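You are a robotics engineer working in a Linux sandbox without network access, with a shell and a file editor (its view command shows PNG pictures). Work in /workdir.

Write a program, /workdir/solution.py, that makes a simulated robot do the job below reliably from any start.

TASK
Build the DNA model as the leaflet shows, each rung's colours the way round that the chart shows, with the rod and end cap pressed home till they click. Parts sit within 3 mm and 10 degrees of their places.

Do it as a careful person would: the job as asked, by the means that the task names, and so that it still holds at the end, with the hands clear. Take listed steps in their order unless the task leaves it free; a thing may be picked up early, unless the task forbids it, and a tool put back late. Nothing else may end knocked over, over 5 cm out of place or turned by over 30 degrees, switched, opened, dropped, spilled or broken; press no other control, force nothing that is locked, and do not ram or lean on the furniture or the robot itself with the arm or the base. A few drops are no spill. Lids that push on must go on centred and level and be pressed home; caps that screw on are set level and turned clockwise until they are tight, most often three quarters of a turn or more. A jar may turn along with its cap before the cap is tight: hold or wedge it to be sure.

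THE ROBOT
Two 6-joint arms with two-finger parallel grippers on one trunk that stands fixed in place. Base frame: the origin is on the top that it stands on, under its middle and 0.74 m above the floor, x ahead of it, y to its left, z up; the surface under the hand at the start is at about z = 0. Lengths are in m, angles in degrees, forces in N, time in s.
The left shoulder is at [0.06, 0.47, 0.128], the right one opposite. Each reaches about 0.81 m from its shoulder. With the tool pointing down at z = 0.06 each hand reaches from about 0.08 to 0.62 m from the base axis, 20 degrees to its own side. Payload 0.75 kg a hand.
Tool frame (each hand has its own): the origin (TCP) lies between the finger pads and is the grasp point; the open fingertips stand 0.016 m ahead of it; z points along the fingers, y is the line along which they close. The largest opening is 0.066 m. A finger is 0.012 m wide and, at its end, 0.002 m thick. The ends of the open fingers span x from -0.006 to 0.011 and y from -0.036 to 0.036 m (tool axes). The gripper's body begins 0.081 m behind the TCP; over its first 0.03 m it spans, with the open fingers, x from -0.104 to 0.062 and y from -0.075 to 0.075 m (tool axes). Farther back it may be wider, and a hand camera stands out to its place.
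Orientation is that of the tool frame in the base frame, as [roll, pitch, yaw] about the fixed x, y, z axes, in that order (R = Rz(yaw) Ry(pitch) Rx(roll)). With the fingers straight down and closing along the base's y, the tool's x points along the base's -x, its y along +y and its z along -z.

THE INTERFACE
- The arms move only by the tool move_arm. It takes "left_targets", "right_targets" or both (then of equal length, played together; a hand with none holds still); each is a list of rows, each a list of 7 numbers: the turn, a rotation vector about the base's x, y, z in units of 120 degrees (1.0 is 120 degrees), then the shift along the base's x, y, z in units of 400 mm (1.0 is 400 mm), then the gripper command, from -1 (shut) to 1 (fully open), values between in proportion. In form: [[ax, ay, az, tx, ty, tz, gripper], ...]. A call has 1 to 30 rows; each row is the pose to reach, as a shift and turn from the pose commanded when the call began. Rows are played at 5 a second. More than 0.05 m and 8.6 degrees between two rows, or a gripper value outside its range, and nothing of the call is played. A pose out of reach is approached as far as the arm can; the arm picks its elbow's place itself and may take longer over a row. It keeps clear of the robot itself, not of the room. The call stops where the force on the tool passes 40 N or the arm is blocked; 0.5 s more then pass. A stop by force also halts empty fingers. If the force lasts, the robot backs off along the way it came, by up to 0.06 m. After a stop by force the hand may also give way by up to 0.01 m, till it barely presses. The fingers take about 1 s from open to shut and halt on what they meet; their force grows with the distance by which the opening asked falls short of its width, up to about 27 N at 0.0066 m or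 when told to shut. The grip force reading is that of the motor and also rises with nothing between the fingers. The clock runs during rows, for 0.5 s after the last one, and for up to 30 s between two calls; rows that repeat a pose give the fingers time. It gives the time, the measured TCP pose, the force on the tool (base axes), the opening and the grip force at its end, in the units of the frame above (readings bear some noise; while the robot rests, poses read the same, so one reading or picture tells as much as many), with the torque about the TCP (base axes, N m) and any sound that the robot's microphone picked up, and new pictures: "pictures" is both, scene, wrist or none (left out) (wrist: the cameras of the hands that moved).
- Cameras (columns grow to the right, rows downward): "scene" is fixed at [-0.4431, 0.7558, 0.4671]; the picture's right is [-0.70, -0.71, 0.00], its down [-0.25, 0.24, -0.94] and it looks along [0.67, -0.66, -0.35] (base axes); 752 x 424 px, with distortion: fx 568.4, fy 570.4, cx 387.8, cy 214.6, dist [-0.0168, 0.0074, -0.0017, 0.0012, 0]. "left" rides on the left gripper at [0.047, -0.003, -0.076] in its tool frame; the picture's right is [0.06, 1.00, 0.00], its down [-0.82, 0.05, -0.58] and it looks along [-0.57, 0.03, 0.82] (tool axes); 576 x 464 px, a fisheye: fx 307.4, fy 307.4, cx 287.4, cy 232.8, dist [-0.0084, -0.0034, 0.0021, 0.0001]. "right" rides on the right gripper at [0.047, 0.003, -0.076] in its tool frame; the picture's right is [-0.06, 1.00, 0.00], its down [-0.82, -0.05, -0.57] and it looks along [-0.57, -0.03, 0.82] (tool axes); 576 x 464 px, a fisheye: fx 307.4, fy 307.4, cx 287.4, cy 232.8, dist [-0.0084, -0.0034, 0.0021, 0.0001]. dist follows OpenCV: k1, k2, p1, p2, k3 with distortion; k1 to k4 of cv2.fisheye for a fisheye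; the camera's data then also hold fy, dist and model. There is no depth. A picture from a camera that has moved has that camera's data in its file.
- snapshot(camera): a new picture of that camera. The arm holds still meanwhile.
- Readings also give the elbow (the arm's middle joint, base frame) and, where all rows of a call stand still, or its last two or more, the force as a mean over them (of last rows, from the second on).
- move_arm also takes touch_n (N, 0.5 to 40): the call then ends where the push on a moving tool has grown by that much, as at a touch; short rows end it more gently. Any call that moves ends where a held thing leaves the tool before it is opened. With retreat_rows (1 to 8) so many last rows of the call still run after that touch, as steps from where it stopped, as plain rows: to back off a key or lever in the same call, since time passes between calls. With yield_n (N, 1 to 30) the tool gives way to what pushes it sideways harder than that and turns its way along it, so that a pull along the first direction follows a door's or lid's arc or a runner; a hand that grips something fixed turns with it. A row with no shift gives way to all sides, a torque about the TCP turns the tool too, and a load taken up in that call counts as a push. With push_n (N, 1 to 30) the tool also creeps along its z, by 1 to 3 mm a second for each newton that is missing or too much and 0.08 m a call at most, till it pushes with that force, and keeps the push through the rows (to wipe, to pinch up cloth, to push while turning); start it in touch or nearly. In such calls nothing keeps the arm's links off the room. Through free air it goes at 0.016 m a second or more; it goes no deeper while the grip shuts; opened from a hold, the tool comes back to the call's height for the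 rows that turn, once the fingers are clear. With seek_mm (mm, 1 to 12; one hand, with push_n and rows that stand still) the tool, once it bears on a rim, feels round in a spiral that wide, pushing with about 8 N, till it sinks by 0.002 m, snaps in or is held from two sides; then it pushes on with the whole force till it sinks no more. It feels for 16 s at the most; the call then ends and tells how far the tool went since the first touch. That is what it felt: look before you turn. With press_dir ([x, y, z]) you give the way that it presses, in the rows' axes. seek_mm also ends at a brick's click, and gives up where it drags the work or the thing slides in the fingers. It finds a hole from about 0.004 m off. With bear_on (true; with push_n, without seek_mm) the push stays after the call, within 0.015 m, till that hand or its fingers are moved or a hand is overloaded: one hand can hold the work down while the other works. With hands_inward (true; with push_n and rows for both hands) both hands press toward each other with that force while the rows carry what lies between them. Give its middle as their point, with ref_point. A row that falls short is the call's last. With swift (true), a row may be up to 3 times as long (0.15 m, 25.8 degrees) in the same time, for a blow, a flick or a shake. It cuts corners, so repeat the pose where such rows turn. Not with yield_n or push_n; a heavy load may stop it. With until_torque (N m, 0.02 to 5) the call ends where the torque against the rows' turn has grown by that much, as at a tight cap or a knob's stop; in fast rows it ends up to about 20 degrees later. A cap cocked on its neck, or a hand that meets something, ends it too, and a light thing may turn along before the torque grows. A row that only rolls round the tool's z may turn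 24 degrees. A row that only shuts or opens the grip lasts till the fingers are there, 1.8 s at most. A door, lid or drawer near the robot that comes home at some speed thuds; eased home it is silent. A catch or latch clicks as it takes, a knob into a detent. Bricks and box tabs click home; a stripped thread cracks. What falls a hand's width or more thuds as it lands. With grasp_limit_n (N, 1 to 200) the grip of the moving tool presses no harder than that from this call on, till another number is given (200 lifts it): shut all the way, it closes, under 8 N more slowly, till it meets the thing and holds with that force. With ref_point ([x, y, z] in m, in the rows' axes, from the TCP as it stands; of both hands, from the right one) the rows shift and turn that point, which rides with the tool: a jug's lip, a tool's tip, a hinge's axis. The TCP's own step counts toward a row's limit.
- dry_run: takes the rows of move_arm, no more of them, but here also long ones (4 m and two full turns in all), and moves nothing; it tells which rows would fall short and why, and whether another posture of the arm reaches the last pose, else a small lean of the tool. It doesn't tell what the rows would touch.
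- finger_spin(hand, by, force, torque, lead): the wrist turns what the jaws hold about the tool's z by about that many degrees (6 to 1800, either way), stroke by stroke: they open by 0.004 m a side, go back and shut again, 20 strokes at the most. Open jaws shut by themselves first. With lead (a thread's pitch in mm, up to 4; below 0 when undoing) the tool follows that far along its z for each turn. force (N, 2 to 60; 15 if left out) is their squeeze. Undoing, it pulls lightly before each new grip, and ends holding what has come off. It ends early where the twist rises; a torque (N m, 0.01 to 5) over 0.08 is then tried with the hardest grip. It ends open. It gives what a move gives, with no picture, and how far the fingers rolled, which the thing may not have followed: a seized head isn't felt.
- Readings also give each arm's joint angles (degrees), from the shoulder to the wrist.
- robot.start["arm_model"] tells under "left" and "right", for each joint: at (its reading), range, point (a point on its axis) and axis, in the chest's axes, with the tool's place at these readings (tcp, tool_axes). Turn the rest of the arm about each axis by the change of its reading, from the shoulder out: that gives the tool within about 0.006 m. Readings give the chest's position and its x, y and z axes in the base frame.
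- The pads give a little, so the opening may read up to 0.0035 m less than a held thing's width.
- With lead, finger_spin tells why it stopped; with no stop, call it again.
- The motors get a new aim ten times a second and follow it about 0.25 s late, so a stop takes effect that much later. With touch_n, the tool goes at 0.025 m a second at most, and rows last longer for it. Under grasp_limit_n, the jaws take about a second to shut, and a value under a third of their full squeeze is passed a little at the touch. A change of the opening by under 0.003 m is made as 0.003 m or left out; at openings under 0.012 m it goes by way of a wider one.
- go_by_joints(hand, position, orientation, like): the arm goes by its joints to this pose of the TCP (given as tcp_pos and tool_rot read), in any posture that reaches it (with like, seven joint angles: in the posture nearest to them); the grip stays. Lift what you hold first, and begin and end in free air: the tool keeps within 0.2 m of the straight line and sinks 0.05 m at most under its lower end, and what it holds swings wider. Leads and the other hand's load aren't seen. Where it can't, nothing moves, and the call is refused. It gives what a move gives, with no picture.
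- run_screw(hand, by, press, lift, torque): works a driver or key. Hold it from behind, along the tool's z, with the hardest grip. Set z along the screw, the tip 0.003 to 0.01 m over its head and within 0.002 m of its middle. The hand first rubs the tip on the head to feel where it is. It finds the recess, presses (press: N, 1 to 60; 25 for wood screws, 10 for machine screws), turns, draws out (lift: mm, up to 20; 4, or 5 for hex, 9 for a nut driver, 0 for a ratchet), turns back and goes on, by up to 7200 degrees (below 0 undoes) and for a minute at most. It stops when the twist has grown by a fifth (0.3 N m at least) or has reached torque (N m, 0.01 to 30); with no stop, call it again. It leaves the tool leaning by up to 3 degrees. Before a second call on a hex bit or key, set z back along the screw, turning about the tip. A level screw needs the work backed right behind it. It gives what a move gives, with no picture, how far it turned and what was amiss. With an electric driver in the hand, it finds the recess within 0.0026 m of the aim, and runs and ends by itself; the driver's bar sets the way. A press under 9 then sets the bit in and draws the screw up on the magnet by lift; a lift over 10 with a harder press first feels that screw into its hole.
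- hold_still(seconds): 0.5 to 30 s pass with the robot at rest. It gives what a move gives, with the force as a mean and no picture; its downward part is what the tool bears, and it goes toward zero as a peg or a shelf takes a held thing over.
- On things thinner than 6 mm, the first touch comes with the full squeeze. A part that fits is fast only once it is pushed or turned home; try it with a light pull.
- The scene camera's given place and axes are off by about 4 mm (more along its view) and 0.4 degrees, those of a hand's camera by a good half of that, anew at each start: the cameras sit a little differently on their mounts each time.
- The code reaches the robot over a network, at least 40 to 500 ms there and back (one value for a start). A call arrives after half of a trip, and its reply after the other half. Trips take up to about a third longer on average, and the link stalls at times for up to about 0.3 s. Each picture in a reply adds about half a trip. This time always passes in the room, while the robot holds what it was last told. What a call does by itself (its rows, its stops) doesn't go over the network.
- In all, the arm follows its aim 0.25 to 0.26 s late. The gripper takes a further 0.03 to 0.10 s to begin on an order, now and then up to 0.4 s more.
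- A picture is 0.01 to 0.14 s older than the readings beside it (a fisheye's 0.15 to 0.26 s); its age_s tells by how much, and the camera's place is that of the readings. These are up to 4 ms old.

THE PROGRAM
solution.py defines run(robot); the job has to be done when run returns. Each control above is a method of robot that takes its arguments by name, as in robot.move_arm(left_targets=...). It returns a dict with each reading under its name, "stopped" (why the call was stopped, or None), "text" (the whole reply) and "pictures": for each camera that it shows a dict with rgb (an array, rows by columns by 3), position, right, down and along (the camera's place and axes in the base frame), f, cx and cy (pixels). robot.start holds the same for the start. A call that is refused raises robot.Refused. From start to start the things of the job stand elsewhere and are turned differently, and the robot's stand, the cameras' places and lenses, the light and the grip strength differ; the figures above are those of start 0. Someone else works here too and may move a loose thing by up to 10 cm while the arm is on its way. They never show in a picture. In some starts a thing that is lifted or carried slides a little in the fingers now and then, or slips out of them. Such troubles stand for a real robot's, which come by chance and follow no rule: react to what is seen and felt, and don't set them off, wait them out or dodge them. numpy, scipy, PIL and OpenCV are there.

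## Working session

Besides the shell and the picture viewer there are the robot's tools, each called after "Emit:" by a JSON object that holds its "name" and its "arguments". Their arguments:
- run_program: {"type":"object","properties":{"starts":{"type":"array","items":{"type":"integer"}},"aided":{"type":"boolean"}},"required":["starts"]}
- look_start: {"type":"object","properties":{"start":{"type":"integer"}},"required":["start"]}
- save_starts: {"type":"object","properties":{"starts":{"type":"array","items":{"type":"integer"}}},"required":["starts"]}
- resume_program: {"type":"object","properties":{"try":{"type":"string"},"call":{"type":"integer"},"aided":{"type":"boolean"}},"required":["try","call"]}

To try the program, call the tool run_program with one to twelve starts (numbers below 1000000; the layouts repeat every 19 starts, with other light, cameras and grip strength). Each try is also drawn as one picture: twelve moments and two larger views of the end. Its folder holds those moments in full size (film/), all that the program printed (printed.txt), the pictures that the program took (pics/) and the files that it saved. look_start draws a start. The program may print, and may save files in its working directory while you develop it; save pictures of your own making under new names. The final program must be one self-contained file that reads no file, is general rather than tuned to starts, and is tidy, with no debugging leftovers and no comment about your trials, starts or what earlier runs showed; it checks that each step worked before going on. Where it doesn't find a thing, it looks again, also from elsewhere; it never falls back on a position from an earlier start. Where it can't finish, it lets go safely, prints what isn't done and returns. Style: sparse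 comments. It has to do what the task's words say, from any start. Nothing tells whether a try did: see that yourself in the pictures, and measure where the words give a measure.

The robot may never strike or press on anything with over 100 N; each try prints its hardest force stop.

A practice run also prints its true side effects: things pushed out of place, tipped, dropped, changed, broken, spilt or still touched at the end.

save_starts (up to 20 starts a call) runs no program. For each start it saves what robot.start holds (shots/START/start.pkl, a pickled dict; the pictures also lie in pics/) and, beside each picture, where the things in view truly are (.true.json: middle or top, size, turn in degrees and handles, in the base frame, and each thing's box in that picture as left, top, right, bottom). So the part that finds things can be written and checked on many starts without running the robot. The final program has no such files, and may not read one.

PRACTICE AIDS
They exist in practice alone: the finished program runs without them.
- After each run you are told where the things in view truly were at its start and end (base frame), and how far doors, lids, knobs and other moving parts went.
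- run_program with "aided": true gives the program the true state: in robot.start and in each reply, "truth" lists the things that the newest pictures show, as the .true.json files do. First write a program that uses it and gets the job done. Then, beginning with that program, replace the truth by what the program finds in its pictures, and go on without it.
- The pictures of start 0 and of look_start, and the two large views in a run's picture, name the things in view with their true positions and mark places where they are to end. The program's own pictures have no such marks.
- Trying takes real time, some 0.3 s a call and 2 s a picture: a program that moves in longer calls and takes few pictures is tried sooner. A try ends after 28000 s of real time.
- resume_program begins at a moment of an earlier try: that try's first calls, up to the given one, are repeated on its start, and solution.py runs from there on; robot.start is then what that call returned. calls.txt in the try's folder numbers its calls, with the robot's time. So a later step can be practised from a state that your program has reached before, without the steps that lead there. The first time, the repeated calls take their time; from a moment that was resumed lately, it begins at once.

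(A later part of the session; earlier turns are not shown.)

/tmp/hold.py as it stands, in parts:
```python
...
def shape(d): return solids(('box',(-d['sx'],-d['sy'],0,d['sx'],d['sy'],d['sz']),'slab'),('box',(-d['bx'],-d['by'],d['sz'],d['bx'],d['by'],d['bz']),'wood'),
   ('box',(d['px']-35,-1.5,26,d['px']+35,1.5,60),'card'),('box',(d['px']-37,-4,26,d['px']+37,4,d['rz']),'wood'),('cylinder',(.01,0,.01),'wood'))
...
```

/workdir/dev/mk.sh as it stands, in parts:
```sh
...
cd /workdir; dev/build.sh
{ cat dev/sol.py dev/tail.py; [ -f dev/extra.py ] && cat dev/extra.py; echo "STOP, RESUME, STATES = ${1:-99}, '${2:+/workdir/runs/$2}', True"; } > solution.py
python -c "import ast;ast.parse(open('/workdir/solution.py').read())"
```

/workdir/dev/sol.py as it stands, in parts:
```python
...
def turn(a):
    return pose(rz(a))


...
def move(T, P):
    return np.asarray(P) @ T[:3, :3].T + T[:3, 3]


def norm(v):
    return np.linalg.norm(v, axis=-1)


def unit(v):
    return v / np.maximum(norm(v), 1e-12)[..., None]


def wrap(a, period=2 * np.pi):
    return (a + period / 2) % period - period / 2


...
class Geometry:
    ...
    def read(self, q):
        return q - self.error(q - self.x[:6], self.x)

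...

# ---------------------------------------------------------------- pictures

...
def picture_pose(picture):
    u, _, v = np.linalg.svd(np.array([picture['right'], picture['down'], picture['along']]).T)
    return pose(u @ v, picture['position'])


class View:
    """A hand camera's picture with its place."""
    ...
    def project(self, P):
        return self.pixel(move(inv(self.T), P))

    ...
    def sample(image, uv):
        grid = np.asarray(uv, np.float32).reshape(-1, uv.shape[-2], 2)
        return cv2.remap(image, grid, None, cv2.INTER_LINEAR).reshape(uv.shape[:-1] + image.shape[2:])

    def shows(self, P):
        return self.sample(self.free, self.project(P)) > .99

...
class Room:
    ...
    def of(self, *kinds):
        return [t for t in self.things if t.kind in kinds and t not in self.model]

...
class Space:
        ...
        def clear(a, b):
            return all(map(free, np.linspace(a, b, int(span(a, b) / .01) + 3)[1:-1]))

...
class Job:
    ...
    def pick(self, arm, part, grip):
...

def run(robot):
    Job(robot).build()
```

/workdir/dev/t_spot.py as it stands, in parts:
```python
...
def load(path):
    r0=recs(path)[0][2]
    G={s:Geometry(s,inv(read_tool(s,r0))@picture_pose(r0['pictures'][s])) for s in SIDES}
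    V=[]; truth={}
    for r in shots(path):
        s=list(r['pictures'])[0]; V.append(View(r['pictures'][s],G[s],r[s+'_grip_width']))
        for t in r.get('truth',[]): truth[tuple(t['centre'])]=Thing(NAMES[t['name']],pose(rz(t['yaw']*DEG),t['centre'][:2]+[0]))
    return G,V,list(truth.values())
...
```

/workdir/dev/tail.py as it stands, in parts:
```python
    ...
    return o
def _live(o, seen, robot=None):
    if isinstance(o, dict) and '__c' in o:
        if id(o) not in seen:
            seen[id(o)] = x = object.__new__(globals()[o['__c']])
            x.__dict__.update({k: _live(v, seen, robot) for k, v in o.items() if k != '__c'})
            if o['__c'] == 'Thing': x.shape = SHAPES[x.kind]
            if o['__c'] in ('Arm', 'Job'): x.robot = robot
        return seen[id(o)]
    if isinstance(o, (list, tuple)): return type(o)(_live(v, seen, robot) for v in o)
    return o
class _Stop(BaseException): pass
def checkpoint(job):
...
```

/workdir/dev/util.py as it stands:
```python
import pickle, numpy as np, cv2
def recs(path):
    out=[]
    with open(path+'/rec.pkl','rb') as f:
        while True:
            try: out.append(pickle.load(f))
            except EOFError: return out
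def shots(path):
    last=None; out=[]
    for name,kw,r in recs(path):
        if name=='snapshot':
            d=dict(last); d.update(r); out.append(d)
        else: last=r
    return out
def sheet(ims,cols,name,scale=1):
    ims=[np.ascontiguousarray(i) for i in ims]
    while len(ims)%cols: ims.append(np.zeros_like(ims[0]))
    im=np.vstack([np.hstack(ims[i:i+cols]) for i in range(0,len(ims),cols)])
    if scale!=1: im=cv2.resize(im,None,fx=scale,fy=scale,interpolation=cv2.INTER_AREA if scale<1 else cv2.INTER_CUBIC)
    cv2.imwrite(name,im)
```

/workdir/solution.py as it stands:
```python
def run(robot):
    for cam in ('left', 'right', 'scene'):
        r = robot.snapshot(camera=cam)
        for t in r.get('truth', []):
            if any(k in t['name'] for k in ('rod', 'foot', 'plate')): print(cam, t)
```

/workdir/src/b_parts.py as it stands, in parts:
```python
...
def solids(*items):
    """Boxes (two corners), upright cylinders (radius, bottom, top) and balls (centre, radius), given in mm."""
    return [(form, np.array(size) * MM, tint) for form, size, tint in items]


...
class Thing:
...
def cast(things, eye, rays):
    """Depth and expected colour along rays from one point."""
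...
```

```bash
cd /workdir/dev; cat > st.py <<'E'
"""Loads a saved state with its view."""
import sys, pickle, glob, re
from util import *
exec(open('/workdir/dev/sol.py').read().split('def run(robot)')[0], globals())
_t = open('/workdir/dev/tail.py').read()
exec(_t[_t.index('def _live'):_t.index('class _Stop')], globals())
np.set_printoptions(suppress=True, linewidth=200)
_R = {}
def state(run, n):
    path = '/workdir/runs/' + run
    if run not in _R: _R.clear(); _R[run] = recs(path)
    R = _R[run]
    f = sorted(glob.glob(path + '/st%03d_*.pkl' % n))[0]
    d, before, k, opening = pickle.load(open(f, 'rb'))
    job = _live(d, {})
    m = re.search(r"RESUME, STATES = \d+, '(.*)'", open(path + '/solution.py').read()).group(1)
    off = pickle.load(open(m, 'rb'))[2] if m else 0
    arm = job.arms[k]
    r = R[n - off][2]
    return job, arm, View(r['pictures'][arm.side], arm.geometry, opening), r.get('truth')
def crop(v, P, half=45, S=4, gain=1):
    u, w = v.project(P)
    im = cv2.getRectSubPix(np.clip(v.rgb[:, :, ::-1] * gain, 0, 255).astype(np.uint8), (2 * half, 2 * half), (float(u), float(w)))
    return cv2.resize(im, None, fx=S, fy=S, interpolation=cv2.INTER_CUBIC)
E
python -c "
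from st import *
ims=[]
for n in (100,104,109,114,118,138):
    job,arm,v,tr=state('013_start8',n)
    sp=job.room.of('spacer')[0]
    ims.append(crop(v,move(sp.T,(0,0,.012)),55,3,1.8))
    print(n,(v.eye-sp.p).round(3))
sheet(ims,3,'/tmp/a.jpg')
"
```

```text
100 [-0.081 -0.031  0.069]
104 [-0.03   0.082  0.071]
109 [-0.042 -0.072  0.07 ]
114 [0.018 0.085 0.067]
118 [-0.042 -0.007  0.16 ]
138 [ 0.048 -0.043  0.15 ]
```

View /tmp/a.jpg

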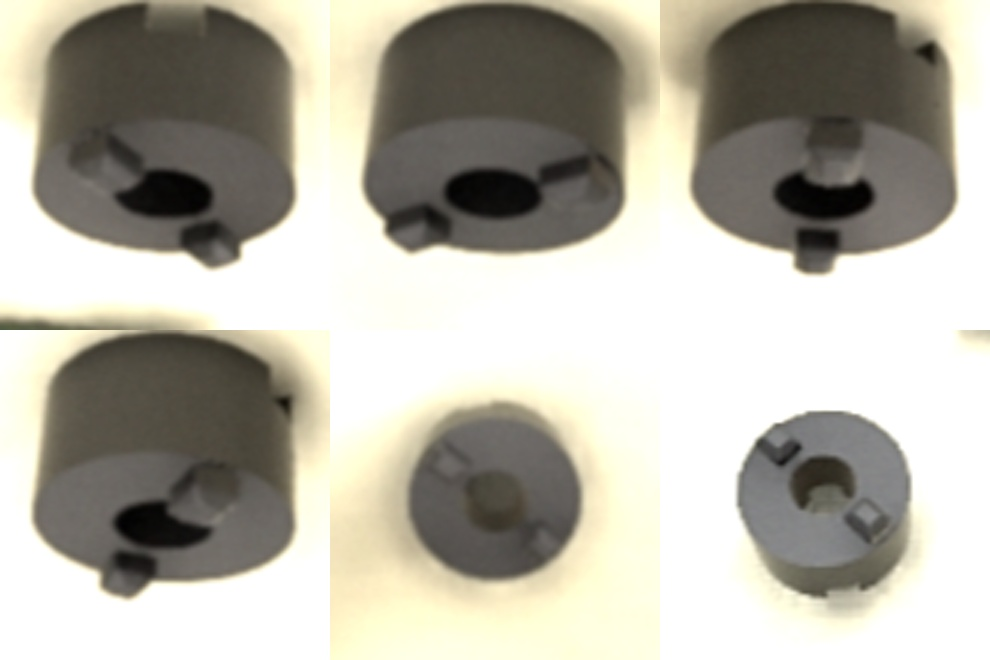

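```bash
cd /workdir/dev; cat > t_teeth.py <<'E'
from st import *
def teeth(view, T):
    a = np.arange(120) * 3 * DEG
    r = np.arange(7.5, 12.1, .5)[:, None] * MM
    P = np.dstack([r * np.cos(a), r * np.sin(a), 0 * a * r + 17.5 * MM])
    grey = np.log(view.sample(view.rgb, view.project(move(T, P))).mean(2) + 5)
    rough = np.abs(grey - np.median(grey, 1, keepdims=True)).mean(0)
    score = ndimage.gaussian_filter1d(np.sqrt(rough[:60] * rough[60:]), 3.5, mode='wrap')
    k = score.argmax()
    others = np.roll(score, -k)[14:-13].max()
    return wrap(a[k] - 126 * DEG, np.pi), score[k] / others
for n in (100,104,109,114,118,138):
    job,arm,v,tr=state('013_start8',n)
    sp=job.room.of('spacer')[0]
    da,c=teeth(v,sp.T)
    print(n, round((yaw(sp.T)+da)/DEG%180), round(c,1), [t['yaw']%180 for t in tr if 'spacer' in t['name']])
E
python t_teeth.py
```

```text
100 98 2.4 [111.0]
104 124 3.0 [111.0]
109 114 3.9 [111.0]
114 120 4.1 [111.0]
118 81 1.2 [111.0]
138 41 5.9 [47.0]
```

```bash
cd /workdir/dev; cat > t_teeth.py <<'E'
from st import *
TINT['shade'] = (.17, .18, .21)
TEETH = solids(*[('box', (s * 10 - h, -h, 16, s * 10 + h, h, top), tint) for s in (1, -1)
                 for h, top, tint in ((2.7, 18.2, 'shade'), (1.4, 20, 'dark'))])
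def teeth(view, T):
    P = np.dstack([*np.mgrid[-13:13.1:.4, -13:13.1:.4], np.full((66, 66), 16)]) * MM
    ring = np.abs(norm(P[..., :2]) - 9.7 * MM) < 3.1 * MM
    P = move(T, P)
    def detail(image):
        soft = [cv2.GaussianBlur(image * ring, (0, 0), s) / (cv2.GaussianBlur(ring * 1., (0, 0), s) + 1e-9) for s in (1, 6)]
        return unit((soft[0] - soft[1])[ring])
    seen, scores = detail(np.log(view.sample(view.rgb, view.project(P)).mean(2) + 5.)), []
    model = Thing('spacer', T)
    model.shape = model.shape[:1] + TEETH
    angles = np.arange(-90, 90, 2) * DEG
    for a in angles:
        model.T = T @ turn(a + 126 * DEG)
        scores.append(seen @ detail(cast([model], view.eye, unit(P - view.eye).reshape(-1, 3))[1][:, 1].reshape(ring.shape)))
    k = np.argmax(scores)
    return angles[k], scores[k], np.roll(scores, -k)[12:-11].max()
import time
for n in (100,104,109,114,118,138):
    job,arm,v,tr=state('013_start8',n)
    sp=job.room.of('spacer')[0]
    t=time.time(); da,c,o=teeth(v,sp.T)
    print(n, round((yaw(sp.T)+da)/DEG%180), round(c,2), round(o,2), [t['yaw']%180 for t in tr if 'spacer' in t['name']], round(time.time()-t,2))
E
python t_teeth.py
```

```text
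100 110 0.78 0.05 [111.0] 0.21
104 108 0.73 0.13 [111.0] 0.21
109 110 0.81 0.05 [111.0] 0.21
114 111 0.75 0.05 [111.0] 0.21
118 111 0.52 0.16 [111.0] 0.21
138 45 0.8 0.04 [47.0] 0.21
```

```bash
cd /workdir/runs; ls 013_start1/ov* 013_start13/ov* | tr '\n' ' '; python -c "
import cv2,numpy as np,glob
fs=['013_start8/ov053_pick.jpg','013_start8/ov072_pick.jpg']+sorted(glob.glob('013_start13/ov*pick.jpg'))[:2]
ims=[cv2.imread(f)[:640,100:1052] for f in fs]
cv2.imwrite('/tmp/a.jpg',np.vstack([np.hstack(ims[:2]),np.hstack(ims[2:])]))"
```

```text
013_start1/ov053_pick.jpg 013_start1/ov062_held.jpg 013_start1/ov062_tower.jpg 013_start1/ov073_seated.jpg 013_start1/ov076_pick.jpg 013_start13/ov053_pick.jpg 013_start13/ov061_held.jpg 013_start13/ov061_tower.jpg 013_start13/ov069_seated.jpg 013_start13/ov072_pick.jpg 
```

View /tmp/a.jpg

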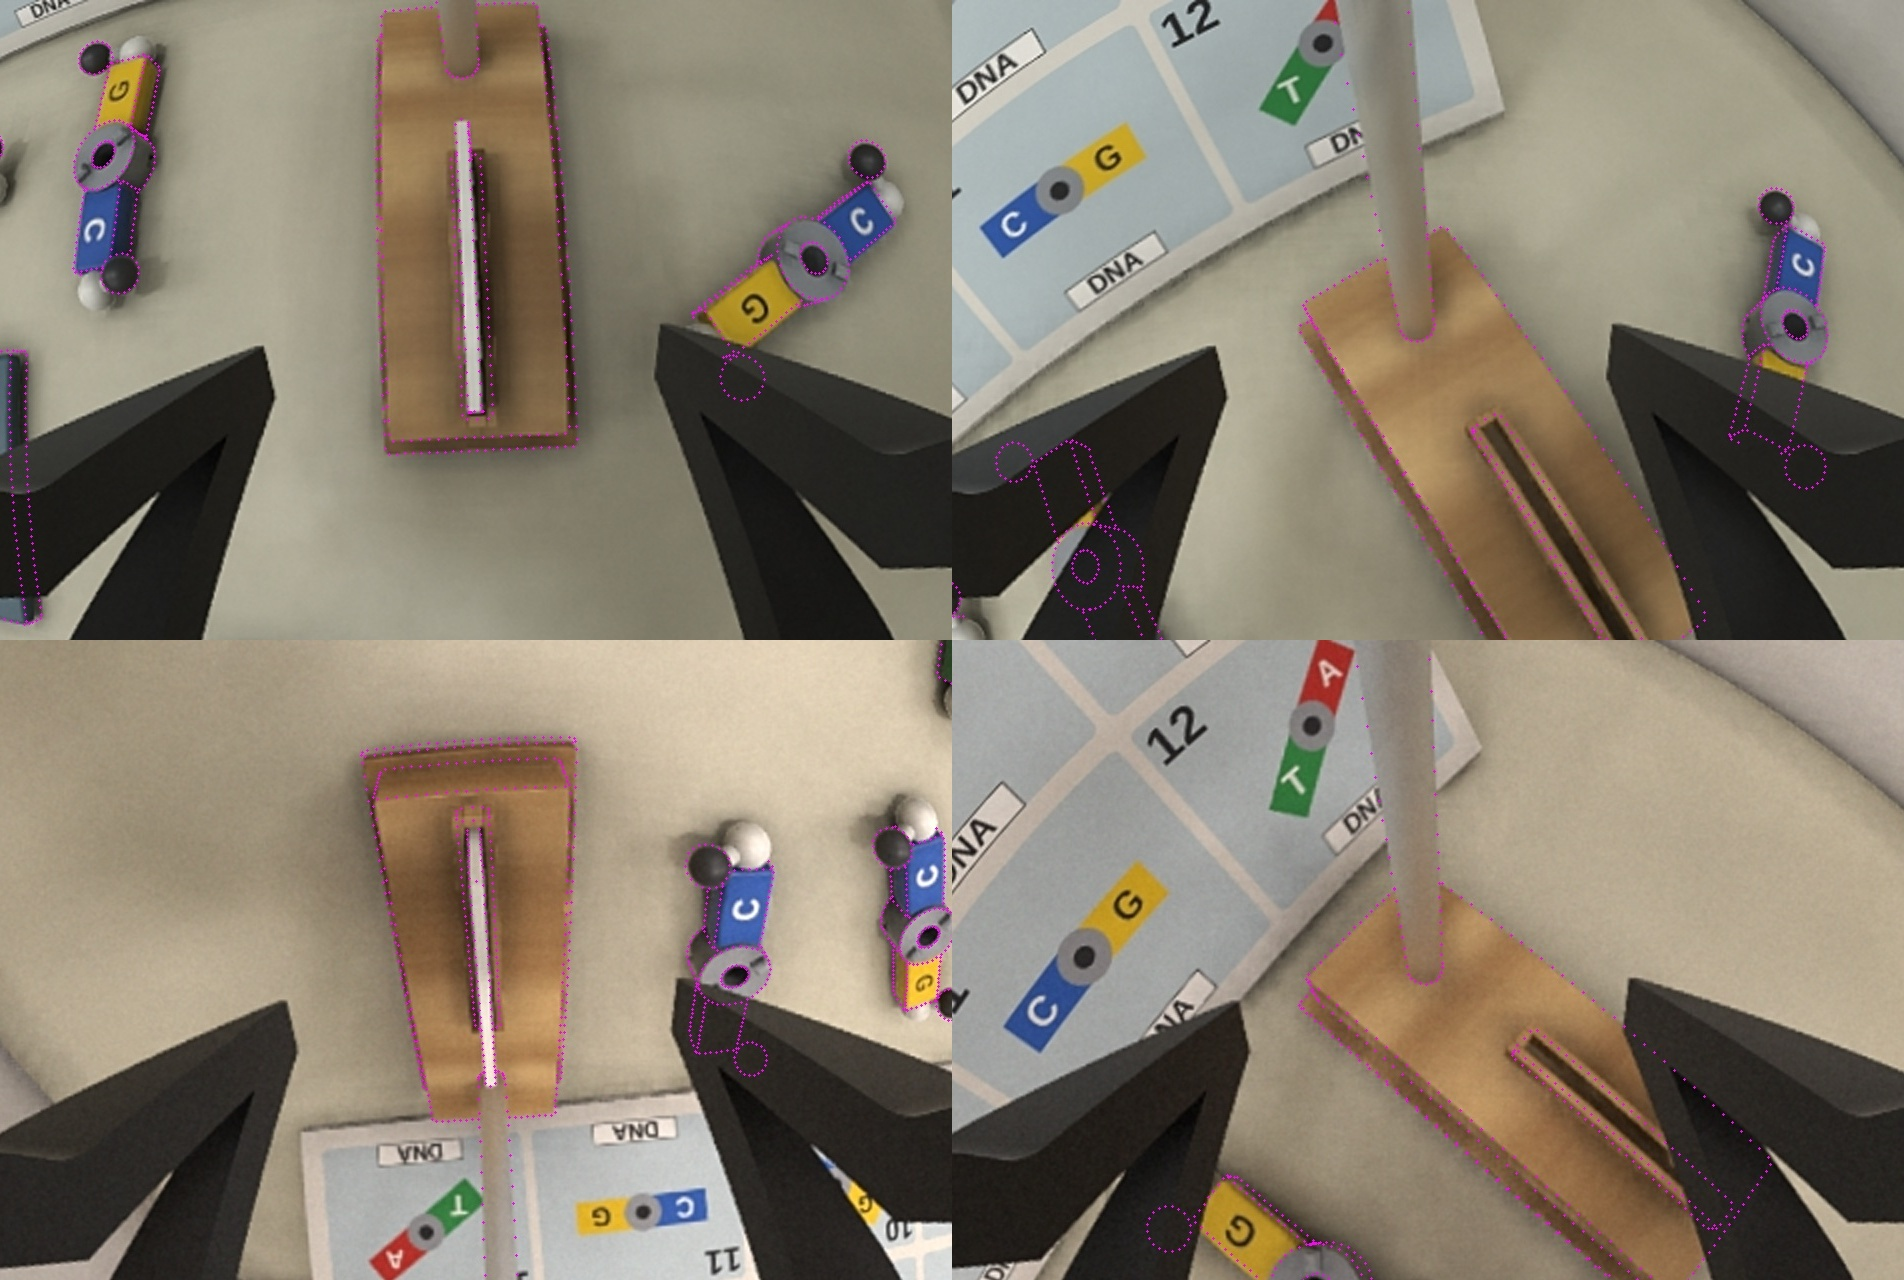

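```bash
cd /workdir/dev; python -c "
from st import *
import json
ims=[]
for s in (5,0,8,13):
    d=pickle.load(open(f'../shots/{s}/start.pkl','rb')); p=d['pictures']['scene']
    C=picture_pose(p); K=np.array([[p['f'],0,p['cx']],[0,p['fy'],p['cy']],[0,0,1]])
    im=cv2.resize(np.clip(p['rgb'][:,:,::-1]*1.5,0,255).astype(np.uint8),None,fx=2,fy=2,interpolation=cv2.INTER_CUBIC)
    def draw(P,c):
        uv=cv2.projectPoints(move(inv(C),P),np.zeros(3),np.zeros(3),K,np.array(p['dist'],float))[0][:,0]
        for u in uv: cv2.circle(im,tuple(np.round(u*2+.5).astype(int).tolist()),1,c,-1)
    a=np.arange(60)*np.pi/30; ring=np.c_[np.cos(a),np.sin(a),0*a]
    for z in (0,.04,.08): draw(ring*.057+(0,0,z),(255,0,255))
    for x in (0,-.05,-.1,-.15,-.2): draw(np.c_[np.full(100,x),np.zeros(100),np.linspace(0,.5,100)],(0,255,0))
    for z in (.1,.2,.3,.4): draw(np.c_[np.linspace(-.2,0,50),np.zeros(50),np.full(50,z)],(0,255,255))
    ims.append(im[:720,850:1500])
sheet(ims[:3],3,'/tmp/a.jpg')
ims=[]
R=recs('../runs/013_start8'); d,_,_=pickle.load(open('../runs/013_start8/ck00.pkl','rb')); job=_live(d,{})
pl=job.room.of('plate')[0]
for n,kw,r in R[:51]:
    if n=='snapshot' and kw['camera']=='right':
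        v=View(r['pictures']['right'],job.arms[1].geometry,OPEN)
        if v.shows(pl.p[None]+(0,0,.02))[0]:
            print(move(inv(pl.T),v.eye).round(2)); ims.append(crop(v,pl.p+(0,0,.02),50,3))
sheet(ims,len(ims),'/tmp/b.jpg')
" 2>&1 | tail; sed -i 's/^_R = {}/_R = {}\nlive = _live/' st.py
```

```text
Traceback (most recent call last):
  File "<string>", line 19, in <module>
    R=recs('../runs/013_start8'); d,_,_=pickle.load(open('../runs/013_start8/ck00.pkl','rb')); job=_live(d,{})
                                                                                                   ^^^^^
NameError: name '_live' is not defined. Did you mean: 'alike'?
```

View /tmp/a.jpg

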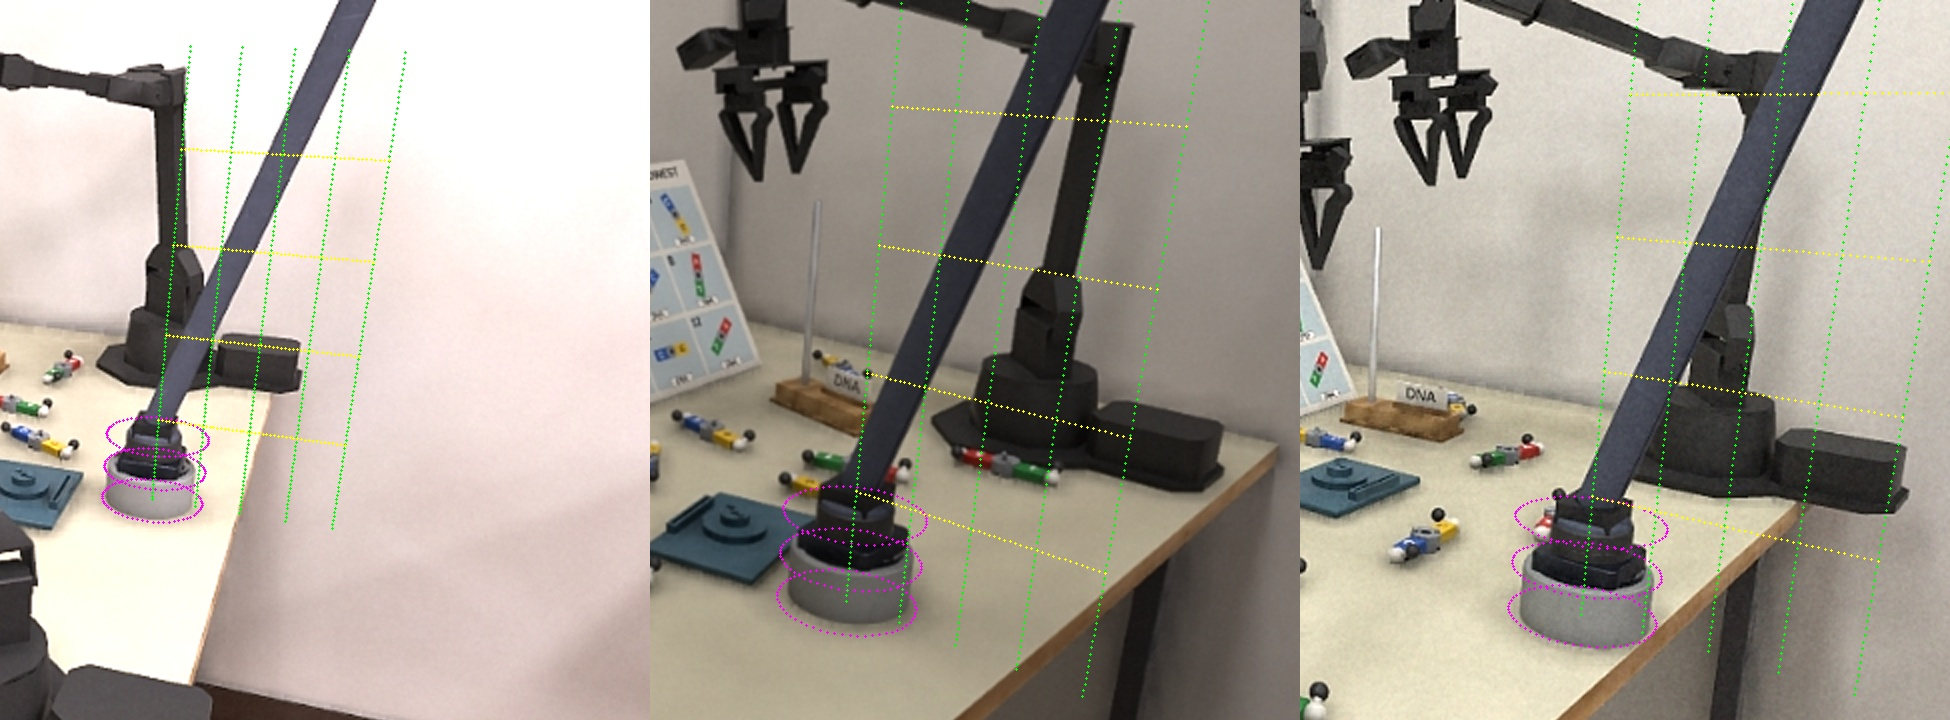

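```bash
cd /workdir/dev; python -c "
from st import *
ims=[]
for run in ('013_start8','013_start13','013_start5'):
  R=recs(f'../runs/{run}'); d,_,_=pickle.load(open(f'../runs/{run}/ck00.pkl','rb')); job=live(d,{})
  pl=job.room.of('plate')[0]; c=[]
  for n,kw,r in R[:51]:
    if n=='snapshot' and kw['camera']=='right':
        v=View(r['pictures']['right'],job.arms[1].geometry,OPEN)
        if v.shows(pl.p[None]+(0,0,.02))[0]: c.append((move(inv(pl.T),v.eye)[1], crop(v,pl.p+(0,0,.02),45,3)))
  c.sort(key=lambda a:a[0]); print(c[0][0],c[-1][0]); ims+=[c[0][1],c[-1][1]]
sheet(ims,len(ims),'/tmp/b.jpg')
" 2>&1 | tail
```

```text
-0.03066335481284227 0.19236137325514902
-0.02921445607601547 0.20308387261071723
-0.07001561662568667 0.16234857042186643
```

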